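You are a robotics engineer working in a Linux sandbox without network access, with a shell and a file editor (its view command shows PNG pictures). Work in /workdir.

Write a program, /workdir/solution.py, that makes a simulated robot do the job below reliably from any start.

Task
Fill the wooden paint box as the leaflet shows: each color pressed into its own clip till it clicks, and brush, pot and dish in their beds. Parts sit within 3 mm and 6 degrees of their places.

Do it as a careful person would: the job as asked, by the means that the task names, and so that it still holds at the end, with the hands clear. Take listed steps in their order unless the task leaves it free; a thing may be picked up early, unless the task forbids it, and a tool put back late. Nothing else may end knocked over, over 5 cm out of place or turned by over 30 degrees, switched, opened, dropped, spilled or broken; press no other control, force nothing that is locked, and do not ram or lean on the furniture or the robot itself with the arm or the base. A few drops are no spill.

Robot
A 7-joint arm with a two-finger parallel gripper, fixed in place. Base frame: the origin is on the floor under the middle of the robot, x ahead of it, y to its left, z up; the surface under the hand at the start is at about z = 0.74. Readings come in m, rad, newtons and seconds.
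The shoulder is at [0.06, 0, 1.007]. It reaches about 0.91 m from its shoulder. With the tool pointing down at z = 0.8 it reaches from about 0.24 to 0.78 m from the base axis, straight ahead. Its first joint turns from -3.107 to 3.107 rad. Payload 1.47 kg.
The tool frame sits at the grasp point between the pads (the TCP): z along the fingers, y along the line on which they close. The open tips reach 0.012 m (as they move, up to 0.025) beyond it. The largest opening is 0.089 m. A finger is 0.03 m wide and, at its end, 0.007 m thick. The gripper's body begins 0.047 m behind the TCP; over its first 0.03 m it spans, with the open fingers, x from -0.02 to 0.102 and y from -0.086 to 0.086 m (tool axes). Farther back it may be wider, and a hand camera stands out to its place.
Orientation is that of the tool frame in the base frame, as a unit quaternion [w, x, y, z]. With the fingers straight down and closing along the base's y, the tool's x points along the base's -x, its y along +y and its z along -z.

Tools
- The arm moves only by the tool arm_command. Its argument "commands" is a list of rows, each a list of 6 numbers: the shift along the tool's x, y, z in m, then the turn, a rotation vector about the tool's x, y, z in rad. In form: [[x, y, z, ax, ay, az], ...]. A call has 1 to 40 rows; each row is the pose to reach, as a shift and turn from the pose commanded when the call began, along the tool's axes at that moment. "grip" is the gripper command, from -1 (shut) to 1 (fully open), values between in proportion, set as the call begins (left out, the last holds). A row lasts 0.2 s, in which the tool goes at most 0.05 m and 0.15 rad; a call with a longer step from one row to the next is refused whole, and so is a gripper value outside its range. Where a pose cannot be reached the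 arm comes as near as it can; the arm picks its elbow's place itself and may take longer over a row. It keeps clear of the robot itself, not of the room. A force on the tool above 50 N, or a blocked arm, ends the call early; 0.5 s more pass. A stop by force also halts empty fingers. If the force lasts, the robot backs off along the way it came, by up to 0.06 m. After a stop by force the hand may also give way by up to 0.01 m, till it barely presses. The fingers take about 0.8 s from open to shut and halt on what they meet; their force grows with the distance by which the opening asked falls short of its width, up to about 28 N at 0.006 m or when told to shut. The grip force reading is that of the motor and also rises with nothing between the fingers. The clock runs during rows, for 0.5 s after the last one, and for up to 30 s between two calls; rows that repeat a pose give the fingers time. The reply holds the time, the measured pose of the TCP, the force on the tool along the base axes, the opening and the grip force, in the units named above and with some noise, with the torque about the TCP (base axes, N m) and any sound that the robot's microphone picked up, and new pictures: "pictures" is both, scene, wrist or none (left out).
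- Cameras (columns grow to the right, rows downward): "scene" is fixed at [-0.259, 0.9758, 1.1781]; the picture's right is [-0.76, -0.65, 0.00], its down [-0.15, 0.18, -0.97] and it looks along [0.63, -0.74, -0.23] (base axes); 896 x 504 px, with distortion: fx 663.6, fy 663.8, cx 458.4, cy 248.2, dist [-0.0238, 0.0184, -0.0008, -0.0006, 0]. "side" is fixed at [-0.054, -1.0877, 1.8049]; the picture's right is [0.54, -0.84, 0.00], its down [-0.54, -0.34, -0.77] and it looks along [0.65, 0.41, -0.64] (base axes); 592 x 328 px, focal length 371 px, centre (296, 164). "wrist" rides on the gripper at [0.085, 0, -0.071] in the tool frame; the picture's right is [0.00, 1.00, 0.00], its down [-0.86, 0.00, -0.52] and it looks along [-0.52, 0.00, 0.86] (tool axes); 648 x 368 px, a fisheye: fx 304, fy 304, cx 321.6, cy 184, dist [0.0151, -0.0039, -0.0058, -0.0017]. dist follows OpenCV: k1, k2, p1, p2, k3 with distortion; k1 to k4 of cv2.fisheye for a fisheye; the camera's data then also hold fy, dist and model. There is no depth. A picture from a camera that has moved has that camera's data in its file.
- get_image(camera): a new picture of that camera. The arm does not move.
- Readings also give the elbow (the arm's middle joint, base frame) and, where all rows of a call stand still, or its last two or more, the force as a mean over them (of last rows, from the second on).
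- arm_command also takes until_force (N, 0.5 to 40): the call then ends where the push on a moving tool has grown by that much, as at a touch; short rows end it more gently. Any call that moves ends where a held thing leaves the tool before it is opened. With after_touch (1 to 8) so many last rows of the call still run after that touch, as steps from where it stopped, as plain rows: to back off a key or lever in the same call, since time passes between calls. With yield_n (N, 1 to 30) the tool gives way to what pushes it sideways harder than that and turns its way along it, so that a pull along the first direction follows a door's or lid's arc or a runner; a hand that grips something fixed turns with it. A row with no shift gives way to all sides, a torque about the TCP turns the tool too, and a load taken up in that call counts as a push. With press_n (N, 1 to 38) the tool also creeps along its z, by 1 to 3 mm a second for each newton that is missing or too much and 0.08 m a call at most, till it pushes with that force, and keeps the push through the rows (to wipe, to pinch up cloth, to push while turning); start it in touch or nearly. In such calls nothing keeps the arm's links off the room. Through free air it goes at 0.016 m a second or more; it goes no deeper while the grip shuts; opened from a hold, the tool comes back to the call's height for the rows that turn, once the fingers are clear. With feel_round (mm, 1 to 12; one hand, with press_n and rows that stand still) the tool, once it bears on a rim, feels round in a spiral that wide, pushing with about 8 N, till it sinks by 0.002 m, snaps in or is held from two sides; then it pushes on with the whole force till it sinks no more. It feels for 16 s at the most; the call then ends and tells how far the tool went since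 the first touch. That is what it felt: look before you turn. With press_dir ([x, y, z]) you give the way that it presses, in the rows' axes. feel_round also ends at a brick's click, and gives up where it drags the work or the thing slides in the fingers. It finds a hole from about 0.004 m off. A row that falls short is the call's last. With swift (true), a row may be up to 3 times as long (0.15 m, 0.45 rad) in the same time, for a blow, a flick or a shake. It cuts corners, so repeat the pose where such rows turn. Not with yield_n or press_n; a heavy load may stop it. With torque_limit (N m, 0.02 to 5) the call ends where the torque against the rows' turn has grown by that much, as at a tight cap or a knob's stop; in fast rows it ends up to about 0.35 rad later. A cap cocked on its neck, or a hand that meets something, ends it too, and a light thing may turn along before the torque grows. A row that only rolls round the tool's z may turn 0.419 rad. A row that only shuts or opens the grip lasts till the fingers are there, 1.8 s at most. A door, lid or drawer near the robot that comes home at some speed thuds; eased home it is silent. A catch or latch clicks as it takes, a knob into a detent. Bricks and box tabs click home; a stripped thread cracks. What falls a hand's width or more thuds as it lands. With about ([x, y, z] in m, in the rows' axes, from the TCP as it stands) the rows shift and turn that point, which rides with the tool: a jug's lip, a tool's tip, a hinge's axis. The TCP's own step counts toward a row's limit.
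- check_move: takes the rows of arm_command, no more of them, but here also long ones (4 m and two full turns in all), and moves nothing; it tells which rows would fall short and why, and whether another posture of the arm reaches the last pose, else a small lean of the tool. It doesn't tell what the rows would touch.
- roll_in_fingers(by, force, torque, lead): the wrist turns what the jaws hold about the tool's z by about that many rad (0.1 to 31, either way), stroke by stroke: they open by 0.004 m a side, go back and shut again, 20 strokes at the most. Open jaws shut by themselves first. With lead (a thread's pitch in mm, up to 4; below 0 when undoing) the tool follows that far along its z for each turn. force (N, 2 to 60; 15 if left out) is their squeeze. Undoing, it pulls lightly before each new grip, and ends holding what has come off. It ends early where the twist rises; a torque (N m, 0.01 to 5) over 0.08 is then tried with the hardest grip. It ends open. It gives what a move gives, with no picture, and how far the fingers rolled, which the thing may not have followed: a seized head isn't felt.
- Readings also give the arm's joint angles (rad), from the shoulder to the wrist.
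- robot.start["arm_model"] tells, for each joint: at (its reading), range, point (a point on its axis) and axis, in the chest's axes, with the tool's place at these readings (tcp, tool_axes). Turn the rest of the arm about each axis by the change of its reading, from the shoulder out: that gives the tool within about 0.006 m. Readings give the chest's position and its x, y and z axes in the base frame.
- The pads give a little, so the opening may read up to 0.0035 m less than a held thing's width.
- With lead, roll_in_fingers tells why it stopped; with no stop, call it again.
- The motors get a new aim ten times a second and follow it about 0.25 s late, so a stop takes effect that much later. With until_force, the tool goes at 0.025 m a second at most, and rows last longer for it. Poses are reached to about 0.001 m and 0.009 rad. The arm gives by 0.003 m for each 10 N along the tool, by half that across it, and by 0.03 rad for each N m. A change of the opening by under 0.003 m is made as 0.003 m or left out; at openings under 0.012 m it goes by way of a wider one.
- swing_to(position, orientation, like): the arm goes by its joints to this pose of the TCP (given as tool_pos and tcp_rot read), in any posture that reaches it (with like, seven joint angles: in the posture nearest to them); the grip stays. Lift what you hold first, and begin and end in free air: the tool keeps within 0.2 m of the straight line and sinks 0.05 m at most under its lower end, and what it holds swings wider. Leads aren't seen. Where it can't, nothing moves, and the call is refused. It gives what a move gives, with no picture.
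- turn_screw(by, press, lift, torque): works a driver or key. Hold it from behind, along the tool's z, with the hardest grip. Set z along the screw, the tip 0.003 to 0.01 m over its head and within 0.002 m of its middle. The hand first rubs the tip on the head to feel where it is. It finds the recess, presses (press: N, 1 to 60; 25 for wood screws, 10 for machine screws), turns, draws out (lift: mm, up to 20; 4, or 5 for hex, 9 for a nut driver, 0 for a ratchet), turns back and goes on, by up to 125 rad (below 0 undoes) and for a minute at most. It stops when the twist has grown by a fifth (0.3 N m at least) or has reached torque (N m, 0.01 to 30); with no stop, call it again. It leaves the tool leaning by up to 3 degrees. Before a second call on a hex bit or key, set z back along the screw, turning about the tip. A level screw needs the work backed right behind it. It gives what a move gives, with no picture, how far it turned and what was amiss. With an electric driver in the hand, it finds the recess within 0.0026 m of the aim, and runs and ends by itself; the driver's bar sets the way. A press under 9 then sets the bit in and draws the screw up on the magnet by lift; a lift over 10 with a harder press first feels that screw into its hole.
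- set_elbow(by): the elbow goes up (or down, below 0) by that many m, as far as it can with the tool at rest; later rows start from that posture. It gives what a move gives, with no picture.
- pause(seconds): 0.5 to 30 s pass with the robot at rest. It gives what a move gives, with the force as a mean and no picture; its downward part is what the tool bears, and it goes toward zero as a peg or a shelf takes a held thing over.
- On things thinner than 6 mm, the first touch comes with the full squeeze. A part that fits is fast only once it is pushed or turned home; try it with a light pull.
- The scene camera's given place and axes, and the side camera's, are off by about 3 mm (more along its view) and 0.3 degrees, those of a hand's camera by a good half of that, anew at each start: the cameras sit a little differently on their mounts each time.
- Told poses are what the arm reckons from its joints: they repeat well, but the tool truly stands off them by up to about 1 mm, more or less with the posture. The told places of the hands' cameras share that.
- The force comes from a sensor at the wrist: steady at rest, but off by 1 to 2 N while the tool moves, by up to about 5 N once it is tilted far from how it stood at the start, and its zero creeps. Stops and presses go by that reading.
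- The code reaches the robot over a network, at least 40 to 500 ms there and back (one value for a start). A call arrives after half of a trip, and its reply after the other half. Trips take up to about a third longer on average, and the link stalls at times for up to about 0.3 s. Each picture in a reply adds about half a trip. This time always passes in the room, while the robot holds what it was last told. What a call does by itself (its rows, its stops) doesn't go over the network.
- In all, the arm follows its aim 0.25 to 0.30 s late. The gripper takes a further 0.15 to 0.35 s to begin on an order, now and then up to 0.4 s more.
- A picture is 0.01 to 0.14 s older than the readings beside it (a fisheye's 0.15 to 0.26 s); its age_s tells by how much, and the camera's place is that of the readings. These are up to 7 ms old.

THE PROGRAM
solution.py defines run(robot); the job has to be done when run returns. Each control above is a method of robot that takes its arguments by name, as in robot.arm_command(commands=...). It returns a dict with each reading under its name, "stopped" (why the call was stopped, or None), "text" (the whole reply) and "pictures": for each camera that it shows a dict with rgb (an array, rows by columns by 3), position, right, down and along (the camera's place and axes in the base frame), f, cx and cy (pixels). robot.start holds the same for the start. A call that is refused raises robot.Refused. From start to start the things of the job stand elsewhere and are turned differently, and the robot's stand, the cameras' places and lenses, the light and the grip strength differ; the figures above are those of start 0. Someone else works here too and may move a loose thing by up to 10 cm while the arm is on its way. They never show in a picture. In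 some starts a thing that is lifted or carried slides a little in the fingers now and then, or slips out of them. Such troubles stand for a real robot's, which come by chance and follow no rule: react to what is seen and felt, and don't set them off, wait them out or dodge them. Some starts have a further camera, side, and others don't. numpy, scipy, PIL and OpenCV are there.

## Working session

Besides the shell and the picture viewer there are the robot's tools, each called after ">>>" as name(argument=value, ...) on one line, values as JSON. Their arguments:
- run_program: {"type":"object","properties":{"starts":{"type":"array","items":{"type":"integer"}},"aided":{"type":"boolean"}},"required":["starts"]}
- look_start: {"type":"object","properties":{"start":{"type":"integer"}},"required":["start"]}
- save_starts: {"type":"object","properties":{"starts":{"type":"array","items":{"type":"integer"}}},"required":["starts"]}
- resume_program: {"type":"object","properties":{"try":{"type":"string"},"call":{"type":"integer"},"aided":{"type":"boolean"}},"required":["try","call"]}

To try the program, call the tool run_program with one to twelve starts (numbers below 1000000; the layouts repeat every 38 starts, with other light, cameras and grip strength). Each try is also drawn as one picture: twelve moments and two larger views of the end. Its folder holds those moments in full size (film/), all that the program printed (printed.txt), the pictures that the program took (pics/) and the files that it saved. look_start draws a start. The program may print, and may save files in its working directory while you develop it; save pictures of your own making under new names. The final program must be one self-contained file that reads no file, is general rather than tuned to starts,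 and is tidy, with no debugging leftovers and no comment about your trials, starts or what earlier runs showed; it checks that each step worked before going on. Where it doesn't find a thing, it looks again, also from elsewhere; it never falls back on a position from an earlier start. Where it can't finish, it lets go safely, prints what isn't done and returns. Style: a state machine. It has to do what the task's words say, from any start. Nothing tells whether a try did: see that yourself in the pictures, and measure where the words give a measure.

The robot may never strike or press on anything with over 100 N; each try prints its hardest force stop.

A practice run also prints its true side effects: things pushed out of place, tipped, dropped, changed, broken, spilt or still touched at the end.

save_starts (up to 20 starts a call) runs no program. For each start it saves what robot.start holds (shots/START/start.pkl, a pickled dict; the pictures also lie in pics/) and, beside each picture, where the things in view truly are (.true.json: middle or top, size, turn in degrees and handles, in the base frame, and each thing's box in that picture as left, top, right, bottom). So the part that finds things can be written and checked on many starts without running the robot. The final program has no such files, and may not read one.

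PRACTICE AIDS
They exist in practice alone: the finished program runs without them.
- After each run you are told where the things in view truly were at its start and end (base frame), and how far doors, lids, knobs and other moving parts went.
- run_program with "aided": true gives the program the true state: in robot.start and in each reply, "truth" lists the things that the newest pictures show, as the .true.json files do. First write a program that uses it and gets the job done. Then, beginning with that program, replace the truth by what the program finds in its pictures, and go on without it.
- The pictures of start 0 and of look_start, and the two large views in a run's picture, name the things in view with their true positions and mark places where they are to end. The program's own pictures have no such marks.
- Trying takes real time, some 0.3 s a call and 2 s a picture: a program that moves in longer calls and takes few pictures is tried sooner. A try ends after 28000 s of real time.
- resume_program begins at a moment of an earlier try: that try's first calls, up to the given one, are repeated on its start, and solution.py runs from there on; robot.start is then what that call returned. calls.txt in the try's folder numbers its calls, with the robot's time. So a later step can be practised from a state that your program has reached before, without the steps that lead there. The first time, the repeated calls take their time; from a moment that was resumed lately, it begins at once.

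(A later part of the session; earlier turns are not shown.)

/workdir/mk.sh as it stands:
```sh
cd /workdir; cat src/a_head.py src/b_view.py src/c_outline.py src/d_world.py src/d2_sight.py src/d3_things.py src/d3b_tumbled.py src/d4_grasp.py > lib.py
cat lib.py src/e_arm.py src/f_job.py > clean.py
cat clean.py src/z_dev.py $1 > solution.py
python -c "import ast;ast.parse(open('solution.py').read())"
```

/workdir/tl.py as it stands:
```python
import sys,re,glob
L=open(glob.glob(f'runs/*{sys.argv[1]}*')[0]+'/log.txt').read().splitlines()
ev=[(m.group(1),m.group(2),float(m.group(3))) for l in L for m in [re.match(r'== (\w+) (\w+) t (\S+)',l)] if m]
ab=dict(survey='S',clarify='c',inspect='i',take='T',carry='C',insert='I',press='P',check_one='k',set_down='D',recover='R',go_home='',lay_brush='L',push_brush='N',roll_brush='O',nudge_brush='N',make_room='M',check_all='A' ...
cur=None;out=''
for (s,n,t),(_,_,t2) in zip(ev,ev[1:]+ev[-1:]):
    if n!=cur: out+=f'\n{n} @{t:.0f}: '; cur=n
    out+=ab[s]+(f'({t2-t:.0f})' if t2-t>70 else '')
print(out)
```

>>> resume_program(try="026_start355072", call=428, aided=false)

```text
start 355072: the program ran to its end; ended at 1324 s after 76 calls; force stops 0; side effects: none; picture: runs/028_start355072/film.png
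truly, at the start (base frame, m): water pot middle [0.71, -0.105, 0.766], turned 35.0 degrees; mixing dish middle [0.633, -0.196, 0.759], turned -48.0 degrees; water brush middle [0.672, 0.315, 0.755], turned -166.0 degrees; white paint pan middle [0.545, -0.29, 0.757], turned 100.0 degrees; yellow paint pan middle [0.44, 0.402, 0.757], turned -57.0 degrees; orange paint pan middle [0.373, 0.061, 0.748], turned -62.0 degrees; red paint pan middle [0.322, 0.236, 0.748], turned 49.0 degrees; pink paint pan middle [0.44, 0.316, 0.757], turned -21.0 degrees; purple paint pan middle [0.655, 0.133, 0.757], turned 179.0 degrees; blue paint pan middle [0.646, 0.049, 0.757], turned 173.0 degrees; teal paint pan middle [0.451, -0.243, 0.757], turned 161.0 degrees; green paint pan middle [0.431, -0.106, 0.757], turned -35.0 degrees; brown paint pan middle [0.566, 0.403, 0.757], turned -43.0 degrees; grey paint pan middle [0.35, -0.124, 0.748], turned 166.0 degrees; black paint pan middle [0.501, 0.396, 0.757], turned 140.0 degrees; wooden paint box middle [0.535, 0.05, 0.759], turned -90.0 degrees
truly, at the end (base frame, m): water pot middle [0.568, -0.029, 0.778], turned 47.0 degrees; mixing dish middle [0.509, -0.029, 0.771], turned -33.0 degrees; water brush middle [0.54, 0.083, 0.767], turned -91.0 degrees; white paint pan middle [0.568, 0.147, 0.769], turned 90.0 degrees; yellow paint pan middle [0.567, 0.122, 0.769], turned -90.0 degrees; orange paint pan middle [0.567, 0.097, 0.769], turned -90.0 degrees; red paint pan middle [0.567, 0.072, 0.769], turned -90.0 degrees; pink paint pan middle [0.567, 0.047, 0.769], turned -90.0 degrees; purple paint pan middle [0.567, 0.022, 0.769], turned 90.0 degrees; blue paint pan middle [0.51, 0.147, 0.769], turned 90.0 degrees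; teal paint pan middle [0.509, 0.122, 0.769], turned 90.0 degrees; green paint pan middle [0.509, 0.097, 0.769], turned -90.0 degrees; brown paint pan middle [0.509, 0.072, 0.769], turned -90.0 degrees; grey paint pan middle [0.509, 0.047, 0.769], turned 90.0 degrees; black paint pan middle [0.509, 0.022, 0.769], turned 90.0 degrees; wooden paint box middle [0.538, 0.051, 0.759], turned -90.0 degrees
brush [-0.6 -3.5  0. ]
brush [-0.4  1.5  0. ]
brush [-0.5  1.5  0. ]
The box is filled.
t 1323.6 pics 40 calls 77
```

```bash
cd /workdir; sed -i "s/push_brush='N'/check_brush='b',push_brush='N'/" tl.py; sh mk.sh; cp -r src src_028
```

```text
(no output)
```

>>> run_program(starts=[182770,352331,477306,71179,320169,617464,857368,893921,438389,697135,45729,301595], aided=false)

```text
start 182770: the program ran to its end; ended at 1006 s after 419 calls; force stops 0; side effects: none; picture: runs/029_start182770/film.png
truly, at the start (base frame, m): water pot middle [0.715, -0.108, 0.766], turned -36.0 degrees; mixing dish middle [0.646, -0.245, 0.759], turned 86.0 degrees; water brush middle [0.666, 0.331, 0.763], turned 66.0 degrees; white paint pan middle [0.423, -0.163, 0.755], turned 87.0 degrees; yellow paint pan middle [0.543, 0.245, 0.757], turned 149.0 degrees; orange paint pan middle [0.356, -0.214, 0.748], turned 60.0 degrees; red paint pan middle [0.419, 0.341, 0.753], turned 103.0 degrees; pink paint pan middle [0.397, 0.007, 0.748], turned 165.0 degrees; purple paint pan middle [0.683, -0.003, 0.757], turned 116.0 degrees; blue paint pan middle [0.661, 0.122, 0.757], turned 0.0 degrees; teal paint pan middle [0.566, -0.304, 0.757], turned 19.0 degrees; green paint pan middle [0.433, -0.065, 0.757], turned 162.0 degrees; brown paint pan middle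 [0.498, 0.391, 0.757], turned 123.0 degrees; grey paint pan middle [0.478, -0.139, 0.757], turned 120.0 degrees; black paint pan middle [0.572, 0.379, 0.757], turned -125.0 degrees; wooden paint box middle [0.535, 0.05, 0.759], turned -90.0 degrees
truly, at the end (base frame, m): water pot middle [0.566, -0.03, 0.778], turned -22.0 degrees; mixing dish middle [0.508, -0.029, 0.771], turned 103.0 degrees; water brush middle [0.536, 0.082, 0.767], turned -90.0 degrees; white paint pan middle [0.566, 0.146, 0.769], turned 90.0 degrees; yellow paint pan middle [0.566, 0.121, 0.769], turned 90.0 degrees; orange paint pan middle [0.566, 0.096, 0.769], turned 90.0 degrees; red paint pan middle [0.566, 0.071, 0.769], turned -90.0 degrees; pink paint pan middle [0.566, 0.046, 0.769], turned 90.0 degrees; purple paint pan middle [0.566, 0.021, 0.769], turned 90.0 degrees; blue paint pan middle [0.508, 0.147, 0.769], turned -90.0 degrees; teal paint pan middle [0.508, 0.122, 0.769], turned 90.0 degrees; green paint pan middle [0.508, 0.097, 0.769], turned 90.0 degrees; brown paint pan middle [0.508, 0.072, 0.769], turned 90.0 degrees; grey paint pan middle [0.508, 0.047, 0.769], turned 90.0 degrees; black paint pan middle [0.508, 0.022, 0.769], turned 90.0 degrees; wooden paint box middle [0.537, 0.051, 0.759], turned -90.0 degrees
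brush [-0.1 -0.9  0. ]
brush [-0.  -0.9  0. ]
The box is filled.
t 1005.7 pics 119 calls 420

start 352331: the program ran to its end; ended at 1414 s after 565 calls; force stops 0; side effects: none; picture: runs/029_start352331/film.png
truly, at the start (base frame, m): water pot middle [0.676, -0.004, 0.766], turned -81.0 degrees; mixing dish middle [0.668, -0.131, 0.759], turned 111.0 degrees; water brush middle [0.678, 0.482, 0.763], turned -8.0 degrees; white paint pan middle [0.329, 0.083, 0.748], turned -156.0 degrees; yellow paint pan middle [0.461, 0.57, 0.757], turned -52.0 degrees; orange paint pan middle [0.534, -0.041, 0.757], turned 96.0 degrees; red paint pan middle [0.443, 0.439, 0.757], turned -111.0 degrees; pink paint pan middle [0.484, 0.505, 0.757], turned 36.0 degrees; purple paint pan middle [0.627, 0.025, 0.757], turned 165.0 degrees; blue paint pan middle [0.684, 0.086, 0.757], turned -70.0 degrees; teal paint pan middle [0.422, 0.293, 0.754], turned -112.0 degrees; green paint pan middle [0.367, 0.017, 0.748], turned -50.0 degrees; brown paint pan middle [0.526, 0.586, 0.755], turned -14.0 degrees; grey paint pan middle [0.52, -0.127, 0.757], turned -128.0 degrees; black paint pan middle [0.316, 0.296, 0.748], turned 16.0 degrees; wooden paint box middle [0.535, 0.2, 0.759], turned -90.0 degrees
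truly, at the end (base frame, m): water pot middle [0.566, 0.119, 0.778], turned -81.0 degrees; mixing dish middle [0.507, 0.12, 0.771], turned 126.0 degrees; water brush middle [0.536, 0.231, 0.767], turned -90.0 degrees; white paint pan middle [0.565, 0.295, 0.769], turned 90.0 degrees; yellow paint pan middle [0.565, 0.27, 0.769], turned -90.0 degrees; orange paint pan middle [0.565, 0.245, 0.769], turned 90.0 degrees; red paint pan middle [0.565, 0.22, 0.769], turned 90.0 degrees; pink paint pan middle [0.565, 0.195, 0.769], turned -90.0 degrees; purple paint pan middle [0.565, 0.17, 0.769], turned 90.0 degrees; blue paint pan middle [0.507, 0.295, 0.769], turned -90.0 degrees; teal paint pan middle [0.507, 0.27, 0.769], turned -90.0 degrees; green paint pan middle [0.507, 0.245, 0.769], turned -90.0 degrees; brown paint pan middle [0.507, 0.22, 0.769], turned -90.0 degrees; grey paint pan middle [0.507, 0.195, 0.769], turned -90.0 degrees; black paint pan middle [0.507, 0.17, 0.769], turned -90.0 degrees; wooden paint box middle [0.536, 0.199, 0.759], turned -90.0 degrees
carry, yellow: the arm did not get there (stopped in row 3: the held thing left the tool; the commanded pose is now the measured one)
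yellow slipped out of the fingers
insert, yellow: it does not go in
take, teal: the arm did not get there (stopped in row 5: the held thing left the tool; the commanded pose is now the measured one)
teal slipped out of the fingers
brush [-0.2 -0.3  0. ]
brush [-0.1 -0.3  0. ]
The box is filled.
t 1413.9 pics 183 calls 566

start 477306: the program ran to its end; ended at 1399 s after 514 calls; force stops 0; side effects: none; picture: runs/029_start477306/film.png
truly, at the start (base frame, m): water pot middle [0.734, 0.151, 0.766], turned -163.0 degrees; mixing dish middle [0.691, -0.221, 0.759], turned 77.0 degrees; water brush middle [0.746, 0.308, 0.755], turned -78.0 degrees; white paint pan middle [0.461, -0.327, 0.757], turned 52.0 degrees; yellow paint pan middle [0.531, 0.333, 0.757], turned 8.0 degrees; orange paint pan middle [0.52, -0.239, 0.757], turned 10.0 degrees; red paint pan middle [0.544, 0.392, 0.757], turned 111.0 degrees; pink paint pan middle [0.417, 0.046, 0.753], turned 93.0 degrees; purple paint pan middle [0.73, 0.075, 0.757], turned 160.0 degrees; blue paint pan middle [0.713, -0.071, 0.757], turned 130.0 degrees; teal paint pan middle [0.52, -0.114, 0.757], turned 48.0 degrees; green paint pan middle [0.443, -0.223, 0.757], turned -130.0 degrees; brown paint pan middle [0.417, 0.355, 0.753], turned 65.0 degrees; grey paint pan middle [0.288, -0.119, 0.748], turned 35.0 degrees; black paint pan middle [0.425, 0.211, 0.756], turned 61.0 degrees; wooden paint box middle [0.535, 0.05, 0.759], turned -90.0 degrees
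truly, at the end (base frame, m): water pot middle [0.568, -0.03, 0.778], turned -179.0 degrees; mixing dish middle [0.51, -0.03, 0.771], turned 94.0 degrees; water brush middle [0.538, 0.082, 0.767], turned -90.0 degrees; white paint pan middle [0.567, 0.147, 0.769], turned 90.0 degrees; yellow paint pan middle [0.567, 0.122, 0.769], turned -90.0 degrees; orange paint pan middle [0.567, 0.097, 0.769], turned 90.0 degrees; red paint pan middle [0.567, 0.072, 0.769], turned 90.0 degrees; pink paint pan middle [0.567, 0.047, 0.769], turned -90.0 degrees; purple paint pan middle [0.567, 0.022, 0.769], turned -90.0 degrees; blue paint pan middle [0.509, 0.147, 0.769], turned 90.0 degrees; teal paint pan middle [0.509, 0.122, 0.769], turned 90.0 degrees; green paint pan middle [0.509, 0.097, 0.769], turned -90.0 degrees; brown paint pan middle [0.509, 0.072, 0.769], turned -90.0 degrees; grey paint pan middle [0.509, 0.047, 0.769], turned 90.0 degrees; black paint pan middle [0.509, 0.022, 0.769], turned 90.0 degrees; wooden paint box middle [0.538, 0.051, 0.759], turned -90.0 degrees
carry, pink: it has slid in the fingers
carry, blue: it has slid in the fingers
carry, brown: it has slid in the fingers
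brush [0.1 0.3 0. ]
brush [-0.1  0.3  0. ]
The box is filled.
t 1399.0 pics 140 calls 515

start 71179: the program ran to its end; ended at 1143 s after 447 calls; force stops 0; side effects: none; picture: runs/029_start71179/film.png
truly, at the start (base frame, m): water pot middle [0.697, 0.225, 0.766], turned -125.0 degrees; mixing dish middle [0.64, -0.207, 0.759], turned 163.0 degrees; water brush middle [0.721, 0.407, 0.755], turned 168.0 degrees; white paint pan middle [0.435, -0.078, 0.748], turned -118.0 degrees; yellow paint pan middle [0.474, 0.14, 0.755], turned -115.0 degrees; orange paint pan middle [0.568, -0.063, 0.757], turned 88.0 degrees; red paint pan middle [0.402, 0.357, 0.748], turned -116.0 degrees; pink paint pan middle [0.6, 0.486, 0.757], turned 108.0 degrees; purple paint pan middle [0.757, -0.007, 0.757], turned 25.0 degrees; blue paint pan middle [0.695, 0.165, 0.757], turned 60.0 degrees; teal paint pan middle [0.496, -0.015, 0.757], turned 92.0 degrees; green paint pan middle [0.411, 0.164, 0.748], turned 76.0 degrees; brown paint pan middle [0.589, 0.36, 0.757], turned -73.0 degrees; grey paint pan middle [0.482, -0.174, 0.757], turned -32.0 degrees; black paint pan middle [0.471, 0.467, 0.754], turned -104.0 degrees; wooden paint box middle [0.585, 0.15, 0.759], turned -90.0 degrees
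truly, at the end (base frame, m): water pot middle [0.617, 0.07, 0.778], turned -142.0 degrees; mixing dish middle [0.558, 0.071, 0.771], turned 179.0 degrees; water brush middle [0.588, 0.183, 0.767], turned -90.0 degrees; white paint pan middle [0.617, 0.247, 0.769], turned -90.0 degrees; yellow paint pan middle [0.617, 0.222, 0.769], turned 90.0 degrees; orange paint pan middle [0.617, 0.197, 0.769], turned 90.0 degrees; red paint pan middle [0.617, 0.172, 0.769], turned 90.0 degrees; pink paint pan middle [0.617, 0.147, 0.769], turned 90.0 degrees; purple paint pan middle [0.617, 0.122, 0.769], turned 90.0 degrees; blue paint pan middle [0.559, 0.247, 0.769], turned -90.0 degrees; teal paint pan middle [0.559, 0.222, 0.769], turned 90.0 degrees; green paint pan middle [0.559, 0.197, 0.769], turned 90.0 degrees; brown paint pan middle [0.559, 0.172, 0.769], turned -90.0 degrees; grey paint pan middle [0.559, 0.147, 0.769], turned -90.0 degrees; black paint pan middle [0.559, 0.122, 0.769], turned 90.0 degrees; wooden paint box middle [0.588, 0.151, 0.759], turned -90.0 degrees
brush [-0.8  0.   0. ]
brush [-0.8  0.   0. ]
The box is filled.
t 1142.8 pics 121 calls 448

start 320169: the program ran to its end; ended at 1423 s after 556 calls; force stops 0; side effects: none; picture: runs/029_start320169/film.png
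truly, at the start (base frame, m): water pot middle [0.68, -0.111, 0.766], turned -163.0 degrees; mixing dish middle [0.706, -0.311, 0.759], turned -103.0 degrees; water brush middle [0.731, 0.358, 0.755], turned 4.0 degrees; white paint pan middle [0.48, 0.061, 0.757], turned 74.0 degrees; yellow paint pan middle [0.392, 0.245, 0.748], turned 105.0 degrees; orange paint pan middle [0.464, -0.078, 0.753], turned 139.0 degrees; red paint pan middle [0.524, 0.439, 0.754], turned 25.0 degrees; pink paint pan middle [0.358, 0.122, 0.748], turned 6.0 degrees; purple paint pan middle [0.78, -0.162, 0.757], turned 24.0 degrees; blue paint pan middle [0.762, 0.136, 0.757], turned -59.0 degrees; teal paint pan middle [0.604, -0.278, 0.757], turned 91.0 degrees; green paint pan middle [0.519, -0.2, 0.757], turned 102.0 degrees; brown paint pan middle [0.601, 0.392, 0.757], turned 177.0 degrees; grey paint pan middle [0.49, -0.308, 0.757], turned -38.0 degrees; black paint pan middle [0.548, 0.282, 0.757], turned -74.0 degrees; wooden paint box middle [0.585, 0.05, 0.759], turned -90.0 degrees
truly, at the end (base frame, m): water pot middle [0.618, -0.029, 0.778], turned -151.0 degrees; mixing dish middle [0.56, -0.029, 0.771], turned -46.0 degrees; water brush middle [0.589, 0.083, 0.767], turned -90.0 degrees; white paint pan middle [0.618, 0.147, 0.769], turned 90.0 degrees; yellow paint pan middle [0.618, 0.122, 0.769], turned 90.0 degrees; orange paint pan middle [0.617, 0.097, 0.769], turned 90.0 degrees; red paint pan middle [0.617, 0.072, 0.769], turned -90.0 degrees; pink paint pan middle [0.617, 0.047, 0.769], turned -90.0 degrees; purple paint pan middle [0.617, 0.022, 0.769], turned 90.0 degrees; blue paint pan middle [0.56, 0.147, 0.769], turned -90.0 degrees; teal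 paint pan middle [0.56, 0.122, 0.769], turned 90.0 degrees; green paint pan middle [0.559, 0.097, 0.769], turned 90.0 degrees; brown paint pan middle [0.559, 0.072, 0.769], turned 90.0 degrees; grey paint pan middle [0.559, 0.047, 0.769], turned -90.0 degrees; black paint pan middle [0.559, 0.022, 0.769], turned -89.0 degrees; wooden paint box middle [0.588, 0.051, 0.759], turned -90.0 degrees
set_down, orange: the arm did not get there (stopped in row 5: the held thing left the tool; the commanded pose is now the measured one)
orange slipped out of the fingers
carry, pink: the arm did not get there (stopped in row 15: the held thing left the tool; the commanded pose is now the measured one)
pink slipped out of the fingers
brush [-0.4  0.   0. ]
brush [-0.5  0.   0. ]
The box is filled.
t 1423.2 pics 171 calls 557

start 617464: the program ran to its end; ended at 1389 s after 507 calls; force stops 0; side effects: none; picture: runs/029_start617464/film.png
truly, at the start (base frame, m): water pot middle [0.649, 0.015, 0.766], turned -114.0 degrees; mixing dish middle [0.637, -0.271, 0.759], turned -20.0 degrees; water brush middle [0.666, 0.43, 0.759], turned -108.0 degrees; white paint pan middle [0.481, -0.1, 0.757], turned -34.0 degrees; yellow paint pan middle [0.545, 0.326, 0.757], turned -98.0 degrees; orange paint pan middle [0.465, -0.237, 0.757], turned 39.0 degrees; red paint pan middle [0.447, 0.314, 0.757], turned 102.0 degrees; pink paint pan middle [0.49, 0.447, 0.757], turned 58.0 degrees; purple paint pan middle [0.736, -0.11, 0.757], turned 4.0 degrees; blue paint pan middle [0.749, 0.095, 0.757], turned 126.0 degrees; teal paint pan middle [0.423, 0.015, 0.755], turned 44.0 degrees; green paint pan middle [0.53, -0.264, 0.757], turned -14.0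 degrees; brown paint pan middle [0.548, 0.46, 0.757], turned -10.0 degrees; grey paint pan middle [0.531, -0.143, 0.757], turned 112.0 degrees; black paint pan middle [0.436, 0.38, 0.757], turned -63.0 degrees; wooden paint box middle [0.535, 0.1, 0.759], turned -90.0 degrees
truly, at the end (base frame, m): water pot middle [0.566, 0.018, 0.778], turned -114.0 degrees; mixing dish middle [0.507, 0.017, 0.771], turned 12.0 degrees; water brush middle [0.534, 0.128, 0.767], turned -89.0 degrees; white paint pan middle [0.562, 0.194, 0.769], turned -89.0 degrees; yellow paint pan middle [0.563, 0.169, 0.769], turned -89.0 degrees; orange paint pan middle [0.563, 0.144, 0.769], turned 91.0 degrees; red paint pan middle [0.564, 0.119, 0.769], turned 91.0 degrees; pink paint pan middle [0.564, 0.094, 0.769], turned -89.0 degrees; purple paint pan middle [0.565, 0.069, 0.769], turned -89.0 degrees; blue paint pan middle [0.504, 0.193, 0.769], turned -89.0 degrees; teal paint pan middle [0.505, 0.168, 0.769], turned 91.0 degrees; green paint pan middle [0.505, 0.143, 0.769], turned -89.0 degrees; brown paint pan middle [0.506, 0.118, 0.769], turned -89.0 degrees; grey paint pan middle [0.506, 0.093, 0.769], turned 91.0 degrees; black paint pan middle [0.507, 0.068, 0.769], turned -89.0 degrees; wooden paint box middle [0.535, 0.097, 0.759], turned -89.0 degrees
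insert, yellow: it does not go in
brush [ 0.9 -0.3  0. ]
brush [ 0.8 -0.3  0. ]
The box is filled.
t 1389.0 pics 129 calls 508

start 857368: the program ran to its end; ended at 1204 s after 472 calls; force stops 0; side effects: none; picture: runs/029_start857368/film.png
truly, at the start (base frame, m): water pot middle [0.741, 0.076, 0.766], turned -166.0 degrees; mixing dish middle [0.66, -0.095, 0.759], turned 109.0 degrees; water brush middle [0.66, 0.556, 0.755], turned -158.0 degrees; white paint pan middle [0.463, -0.084, 0.757], turned 12.0 degrees; yellow paint pan middle [0.415, 0.48, 0.748], turned -179.0 degrees; orange paint pan middle [0.329, 0.169, 0.748], turned 132.0 degrees; red paint pan middle [0.303, 0.513, 0.748], turned 16.0 degrees; pink paint pan middle [0.511, 0.62, 0.757], turned 3.0 degrees; purple paint pan middle [0.654, 0.261, 0.757], turned 177.0 degrees; blue paint pan middle [0.69, 0.196, 0.757], turned 61.0 degrees; teal paint pan middle [0.425, 0.233, 0.756], turned 106.0 degrees; green paint pan middle [0.394, 0.035, 0.748], turned 149.0 degrees; brown paint pan middle [0.53, 0.48, 0.757], turned 22.0 degrees; grey paint pan middle [0.42, -0.034, 0.754], turned 97.0 degrees; black paint pan middle [0.421, 0.29, 0.754], turned -127.0 degrees; wooden paint box middle [0.535, 0.25, 0.759], turned -90.0 degrees
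truly, at the end (base frame, m): water pot middle [0.567, 0.171, 0.778], turned -169.0 degrees; mixing dish middle [0.509, 0.172, 0.771], turned 124.0 degrees; water brush middle [0.537, 0.283, 0.767], turned -90.0 degrees; white paint pan middle [0.567, 0.347, 0.769], turned -90.0 degrees; yellow paint pan middle [0.567, 0.322, 0.769], turned -90.0 degrees; orange paint pan middle [0.567, 0.297, 0.769], turned 90.0 degrees; red paint pan middle [0.567, 0.272, 0.769], turned -90.0 degrees; pink paint pan middle [0.567, 0.247, 0.769], turned -90.0 degrees; purple paint pan middle [0.566, 0.222, 0.769], turned 90.0 degrees; blue paint pan middle [0.509, 0.348, 0.769], turned 90.0 degrees; teal paint pan middle [0.509, 0.323, 0.769], turned 90.0 degrees; green paint pan middle [0.509, 0.298, 0.769], turned 90.0 degrees; brown paint pan middle [0.509, 0.273, 0.769], turned -90.0 degrees; grey paint pan middle [0.509, 0.248, 0.769], turned 90.0 degrees; black paint pan middle [0.508, 0.223, 0.769], turned 90.0 degrees; wooden paint box middle [0.538, 0.251, 0.759], turned -90.0 degrees
brush [-0.4 -0.3  0. ]
brush [-0.3 -0.2  0. ]
The box is filled.
t 1204.0 pics 129 calls 473

start 893921: the program ran to its end; ended at 1536 s after 589 calls; force stops 0; side effects: none; picture: runs/029_start893921/film.png
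truly, at the start (base frame, m): water pot middle [0.747, 0.057, 0.766], turned -34.0 degrees; mixing dish middle [0.685, -0.402, 0.759], turned -167.0 degrees; water brush middle [0.677, 0.219, 0.755], turned 47.0 degrees; white paint pan middle [0.564, -0.398, 0.757], turned 11.0 degrees; yellow paint pan middle [0.438, 0.322, 0.757], turned -36.0 degrees; orange paint pan middle [0.493, -0.306, 0.757], turned -13.0 degrees; red paint pan middle [0.391, 0.102, 0.748], turned -166.0 degrees; pink paint pan middle [0.554, 0.254, 0.757], turned 135.0 degrees; purple paint pan middle [0.75, -0.192, 0.757], turned -3.0 degrees; blue paint pan middle [0.718, -0.058, 0.757], turned -120.0 degrees; teal paint pan middle [0.408, -0.243, 0.751], turned 170.0 degrees; green paint pan middle [0.54, -0.326, 0.757], turned -170.0 degrees; brown paint pan middle [0.527, 0.324, 0.757], turned 180.0 degrees; grey paint pan middle [0.303, -0.34, 0.748], turned 51.0 degrees; black paint pan middle [0.361, -0.076, 0.748], turned 112.0 degrees; wooden paint box middle [0.535, -0.05, 0.759], turned -90.0 degrees
truly, at the end (base frame, m): water pot middle [0.568, -0.131, 0.778], turned -36.0 degrees; mixing dish middle [0.509, -0.131, 0.771], turned -128.0 degrees; water brush middle [0.537, -0.02, 0.767], turned -90.0 degrees; white paint pan middle [0.566, 0.045, 0.769], turned 90.0 degrees; yellow paint pan middle [0.566, 0.02, 0.769], turned -90.0 degrees; orange paint pan middle [0.567, -0.005, 0.769], turned -90.0 degrees; red paint pan middle [0.567, -0.03, 0.769], turned 90.0 degrees; pink paint pan middle [0.567, -0.055, 0.769], turned 90.0 degrees; purple paint pan middle [0.567, -0.08, 0.769], turned -90.0 degrees; blue paint pan middle [0.508, 0.045, 0.769], turned -90.0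 degrees; teal paint pan middle [0.508, 0.02, 0.769], turned -90.0 degrees; green paint pan middle [0.509, -0.005, 0.769], turned -90.0 degrees; brown paint pan middle [0.509, -0.03, 0.769], turned 90.0 degrees; grey paint pan middle [0.509, -0.055, 0.769], turned 90.0 degrees; black paint pan middle [0.509, -0.08, 0.769], turned 90.0 degrees; wooden paint box middle [0.538, -0.051, 0.759], turned -90.0 degrees
carry, blue: the arm did not get there (stopped in row 7: the held thing left the tool; the commanded pose is now the measured one)
blue slipped out of the fingers
insert, green: it does not go in
carry, brown: the arm did not get there (stopped in row 5: the held thing left the tool; the commanded pose is now the measured one)
brown slipped out of the fingers
brush [ 0.2 -0.4  0. ]
brush [ 0.  -0.4  0. ]
The box is filled.
t 1535.7 pics 189 calls 590

start 438389: the program ran to its end; ended at 1832 s after 679 calls; force stops 0; side effects: none; picture: runs/029_start438389/film.png
truly, at the start (base frame, m): water pot middle [0.789, -0.037, 0.766], turned -144.0 degrees; mixing dish middle [0.787, -0.141, 0.759], turned 45.0 degrees; water brush middle [0.694, 0.359, 0.763], turned 85.0 degrees; white paint pan middle [0.534, -0.29, 0.754], turned 20.0 degrees; yellow paint pan middle [0.59, 0.33, 0.757], turned -50.0 degrees; orange paint pan middle [0.515, -0.236, 0.757], turned 133.0 degrees; red paint pan middle [0.549, 0.41, 0.757], turned 50.0 degrees; pink paint pan middle [0.377, 0.126, 0.748], turned 31.0 degrees; purple paint pan middle [0.768, 0.073, 0.757], turned -89.0 degrees; blue paint pan middle [0.72, 0.023, 0.757], turned 109.0 degrees; teal paint pan middle [0.449, 0.1, 0.748], turned -98.0 degrees; green paint pan middle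 [0.501, -0.119, 0.757], turned 156.0 degrees; brown paint pan middle [0.475, 0.008, 0.755], turned -68.0 degrees; grey paint pan middle [0.612, -0.248, 0.757], turned -72.0 degrees; black paint pan middle [0.43, 0.386, 0.748], turned 56.0 degrees; wooden paint box middle [0.585, 0.1, 0.759], turned -90.0 degrees
truly, at the end (base frame, m): water pot middle [0.618, 0.021, 0.778], turned -153.0 degrees; mixing dish middle [0.558, 0.021, 0.771], turned 63.0 degrees; water brush middle [0.588, 0.134, 0.767], turned -90.0 degrees; white paint pan middle [0.617, 0.197, 0.769], turned 90.0 degrees; yellow paint pan middle [0.617, 0.172, 0.769], turned -90.0 degrees; orange paint pan middle [0.617, 0.147, 0.769], turned 90.0 degrees; red paint pan middle [0.617, 0.122, 0.769], turned -90.0 degrees; pink paint pan middle [0.617, 0.097, 0.769], turned -90.0 degrees; purple paint pan middle [0.617, 0.072, 0.769], turned -90.0 degrees; blue paint pan middle [0.559, 0.197, 0.769], turned 90.0 degrees; teal paint pan middle [0.559, 0.172, 0.769], turned 90.0 degrees; green paint pan middle [0.559, 0.147, 0.769], turned 90.0 degrees; brown paint pan middle [0.559, 0.122, 0.769], turned -90.0 degrees; grey paint pan middle [0.559, 0.097, 0.769], turned -90.0 degrees; black paint pan middle [0.559, 0.072, 0.769], turned -90.0 degrees; wooden paint box middle [0.588, 0.101, 0.759], turned -90.0 degrees
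inspect, white: it is no longer where it was
take, white: no clear way there
carry, white: it has slid in the fingers
carry, red: it has slid in the fingers
carry, teal: it has slid in the fingers
carry, brown: it has slid in the fingers
carry, black: it has slid in the fingers
brush [-1.4  0.1  0. ]
take, dish: the arm did not get there (stopped in row 5: the held thing left the tool; the commanded pose is now the measured one)
inspect, dish: it is no longer where it was
brush [-1.3  0.1  0. ]
The box is filled.
t 1831.6 pics 237 calls 680

start 697135: the program ran to its end; ended at 1273 s after 520 calls; force stops 0; side effects: none; picture: runs/029_start697135/film.png
truly, at the start (base frame, m): water pot middle [0.665, 0.034, 0.766], turned 32.0 degrees; mixing dish middle [0.738, -0.065, 0.759], turned -132.0 degrees; water brush middle [0.741, 0.502, 0.755], turned 44.0 degrees; white paint pan middle [0.459, 0.15, 0.748], turned 147.0 degrees; yellow paint pan middle [0.401, 0.314, 0.748], turned 42.0 degrees; orange paint pan middle [0.59, -0.022, 0.757], turned -9.0 degrees; red paint pan middle [0.504, 0.547, 0.757], turned 81.0 degrees; pink paint pan middle [0.524, 0.615, 0.757], turned 28.0 degrees; purple paint pan middle [0.699, 0.221, 0.757], turned -29.0 degrees; blue paint pan middle [0.799, 0.365, 0.757], turned -8.0 degrees; teal paint pan middle [0.409, 0.165, 0.748], turned 97.0 degrees; green paint pan middle [0.377, -0.022, 0.748], turned -157.0 degrees; brown paint pan middle [0.532, 0.444, 0.757], turned -109.0 degrees; grey paint pan middle [0.41, 0.06, 0.748], turned 151.0 degrees; black paint pan middle [0.366, 0.374, 0.748], turned -81.0 degrees; wooden paint box middle [0.585, 0.25, 0.759], turned -90.0 degrees
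truly, at the end (base frame, m): water pot middle [0.617, 0.172, 0.778], turned 31.0 degrees; mixing dish middle [0.558, 0.171, 0.771], turned -131.0 degrees; water brush middle [0.588, 0.283, 0.767], turned -90.0 degrees; white paint pan middle [0.616, 0.347, 0.769], turned 90.0 degrees; yellow paint pan middle [0.616, 0.322, 0.769], turned -90.0 degrees; orange paint pan middle [0.616, 0.297, 0.769], turned -90.0 degrees; red paint pan middle [0.616, 0.272, 0.769], turned 90.0 degrees; pink paint pan middle [0.616, 0.247, 0.769], turned -90.0 degrees; purple paint pan middle [0.616, 0.222, 0.769], turned -90.0 degrees; blue paint pan middle [0.558, 0.347, 0.769], turned -90.0 degrees; teal paint pan middle [0.558, 0.322, 0.769], turned 90.0 degrees; green paint pan middle [0.558, 0.297, 0.769], turned -90.0 degrees; brown paint pan middle [0.558, 0.272, 0.769], turned -90.0 degrees; grey paint pan middle [0.558, 0.247, 0.769], turned 90.0 degrees; black paint pan middle [0.558, 0.222, 0.769], turned -90.0 degrees; wooden paint box middle [0.587, 0.251, 0.759], turned -90.0 degrees
inspect, white: it is no longer where it was
carry, yellow: it has slid in the fingers
brush [-0.3  0.6  0. ]
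brush [-0.1  0.6  0. ]
The box is filled.
t 1273.2 pics 159 calls 521

start 45729: the program ran to its end; ended at 1200 s after 432 calls; force stops 0; side effects: none; picture: runs/029_start45729/film.png
truly, at the start (base frame, m): water pot middle [0.718, 0.113, 0.766], turned -63.0 degrees; mixing dish middle [0.642, -0.307, 0.759], turned 106.0 degrees; water brush middle [0.681, 0.308, 0.755], turned -172.0 degrees; white paint pan middle [0.431, -0.233, 0.757], turned 48.0 degrees; yellow paint pan middle [0.501, 0.381, 0.757], turned 33.0 degrees; orange paint pan middle [0.367, 0.014, 0.748], turned 1.0 degrees; red paint pan middle [0.382, 0.105, 0.748], turned 35.0 degrees; pink paint pan middle [0.551, 0.323, 0.757], turned 65.0 degrees; purple paint pan middle [0.719, -0.044, 0.757], turned 52.0 degrees; blue paint pan middle [0.708, 0.045, 0.757], turned 26.0 degrees; teal paint pan middle [0.457, -0.101, 0.757], turned 87.0 degrees; green paint pan middle [0.432, -0.309, 0.757], turned 174.0 degrees; brown paint pan middle [0.572, 0.451, 0.751], turned 20.0 degrees; grey paint pan middle [0.344, -0.039, 0.748], turned -34.0 degrees; black paint pan middle [0.574, 0.384, 0.757], turned 130.0 degrees; wooden paint box middle [0.535, 0.05, 0.759], turned -90.0 degrees
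truly, at the end (base frame, m): water pot middle [0.569, -0.03, 0.778], turned -80.0 degrees; mixing dish middle [0.509, -0.029, 0.771], turned 135.0 degrees; water brush middle [0.538, 0.083, 0.767], turned -90.0 degrees; white paint pan middle [0.568, 0.147, 0.769], turned 90.0 degrees; yellow paint pan middle [0.568, 0.122, 0.769], turned -90.0 degrees; orange paint pan middle [0.568, 0.097, 0.769], turned -90.0 degrees; red paint pan middle [0.567, 0.072, 0.769], turned -90.0 degrees; pink paint pan middle [0.567, 0.047, 0.769], turned 90.0 degrees; purple paint pan middle [0.567, 0.022, 0.769], turned 90.0 degrees; blue paint pan middle [0.51, 0.147, 0.769], turned -90.0 degrees; teal paint pan middle [0.51, 0.122, 0.769], turned 90.0 degrees; green paint pan middle [0.51, 0.097, 0.769], turned -90.0 degrees; brown paint pan middle [0.509, 0.072, 0.769], turned -90.0 degrees; grey paint pan middle [0.509, 0.047, 0.769], turned -90.0 degrees; black paint pan middle [0.509, 0.022, 0.769], turned 90.0 degrees; wooden paint box middle [0.538, 0.051, 0.759], turned -90.0 degrees
carry, yellow: it has slid in the fingers
brush [-0.8 -0.7  0. ]
brush [-0.8 -0.7  0. ]
The box is filled.
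t 1200.0 pics 122 calls 433

start 301595: the program ran to its end; ended at 1039 s after 436 calls; force stops 0; side effects: none; picture: runs/029_start301595/film.png
truly, at the start (base frame, m): water pot middle [0.725, -0.028, 0.766], turned -62.0 degrees; mixing dish middle [0.714, -0.292, 0.759], turned 94.0 degrees; water brush middle [0.667, 0.372, 0.755], turned 124.0 degrees; white paint pan middle [0.432, 0.082, 0.757], turned -27.0 degrees; yellow paint pan middle [0.419, 0.333, 0.753], turned 92.0 degrees; orange paint pan middle [0.57, -0.29, 0.757], turned 116.0 degrees; red paint pan middle [0.44, 0.384, 0.757], turned 112.0 degrees; pink paint pan middle [0.541, 0.411, 0.757], turned 32.0 degrees; purple paint pan middle [0.736, -0.108, 0.757], turned -51.0 degrees; blue paint pan middle [0.746, 0.098, 0.757], turned -32.0 degrees; teal paint pan middle [0.397, -0.036, 0.748], turned -82.0 degrees; green paint pan middle [0.511, -0.291, 0.757], turned 2.0 degrees; brown paint pan middle [0.416, 0.238, 0.753], turned 84.0 degrees; grey paint pan middle [0.527, -0.229, 0.757], turned -171.0 degrees; black paint pan middle [0.502, 0.209, 0.757], turned 154.0 degrees
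truly, at the end (base frame, m): water pot middle [0.568, -0.03, 0.778], turned -64.0 degrees; mixing dish middle [0.508, -0.03, 0.771], turned 149.0 degrees; water brush middle [0.538, 0.083, 0.767], turned -89.0 degrees; white paint pan middle [0.566, 0.146, 0.769], turned 90.0 degrees; yellow paint pan middle [0.566, 0.121, 0.769], turned -90.0 degrees; orange paint pan middle [0.566, 0.096, 0.769], turned 90.0 degrees; red paint pan middle [0.566, 0.071, 0.769], turned 90.0 degrees; pink paint pan middle [0.566, 0.046, 0.769], turned -90.0 degrees; purple paint pan middle [0.566, 0.021, 0.769], turned -90.0 degrees; blue paint pan middle [0.508, 0.146, 0.769], turned 90.0 degrees; teal paint pan middle [0.508, 0.121, 0.769], turned 90.0 degrees; green paint pan middle [0.508, 0.096, 0.769], turned 90.0 degrees; brown paint pan middle [0.508, 0.071, 0.769], turned -90.0 degrees; grey paint pan middle [0.508, 0.046, 0.769], turned -90.0 degrees; black paint pan middle [0.508, 0.021, 0.769], turned -90.0 degrees; wooden paint box middle [0.537, 0.05, 0.759], turned -90.0 degrees
brush [-1.1  0.8  0. ]
brush [-1.3  0.8  0. ]
The box is filled.
t 1039.4 pics 119 calls 437
```

```bash
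cd /workdir; sh mk.sh; cp clean.py solution.py; wc solution.py; awk 'length>120' solution.py | wc -l; python -m pyflakes solution.py 2>&1 | head; grep -n "open(\|pickle\|truth\|imwrite\|np.save\|np.load" solution.py | head; python -c "
import random
random.seed(20231)
print([random.randrange(1000,1000000) for _ in range(24)])"
```

```text
 1892 11129 93480 solution.py
0
python3.13: No module named pyflakes
[883755, 869317, 524558, 399734, 629827, 385390, 497083, 263954, 317868, 129975, 180082, 466878, 295010, 313447, 952109, 825837, 944466, 160868, 618517, 548104, 654418, 397811, 299290, 873363]
```

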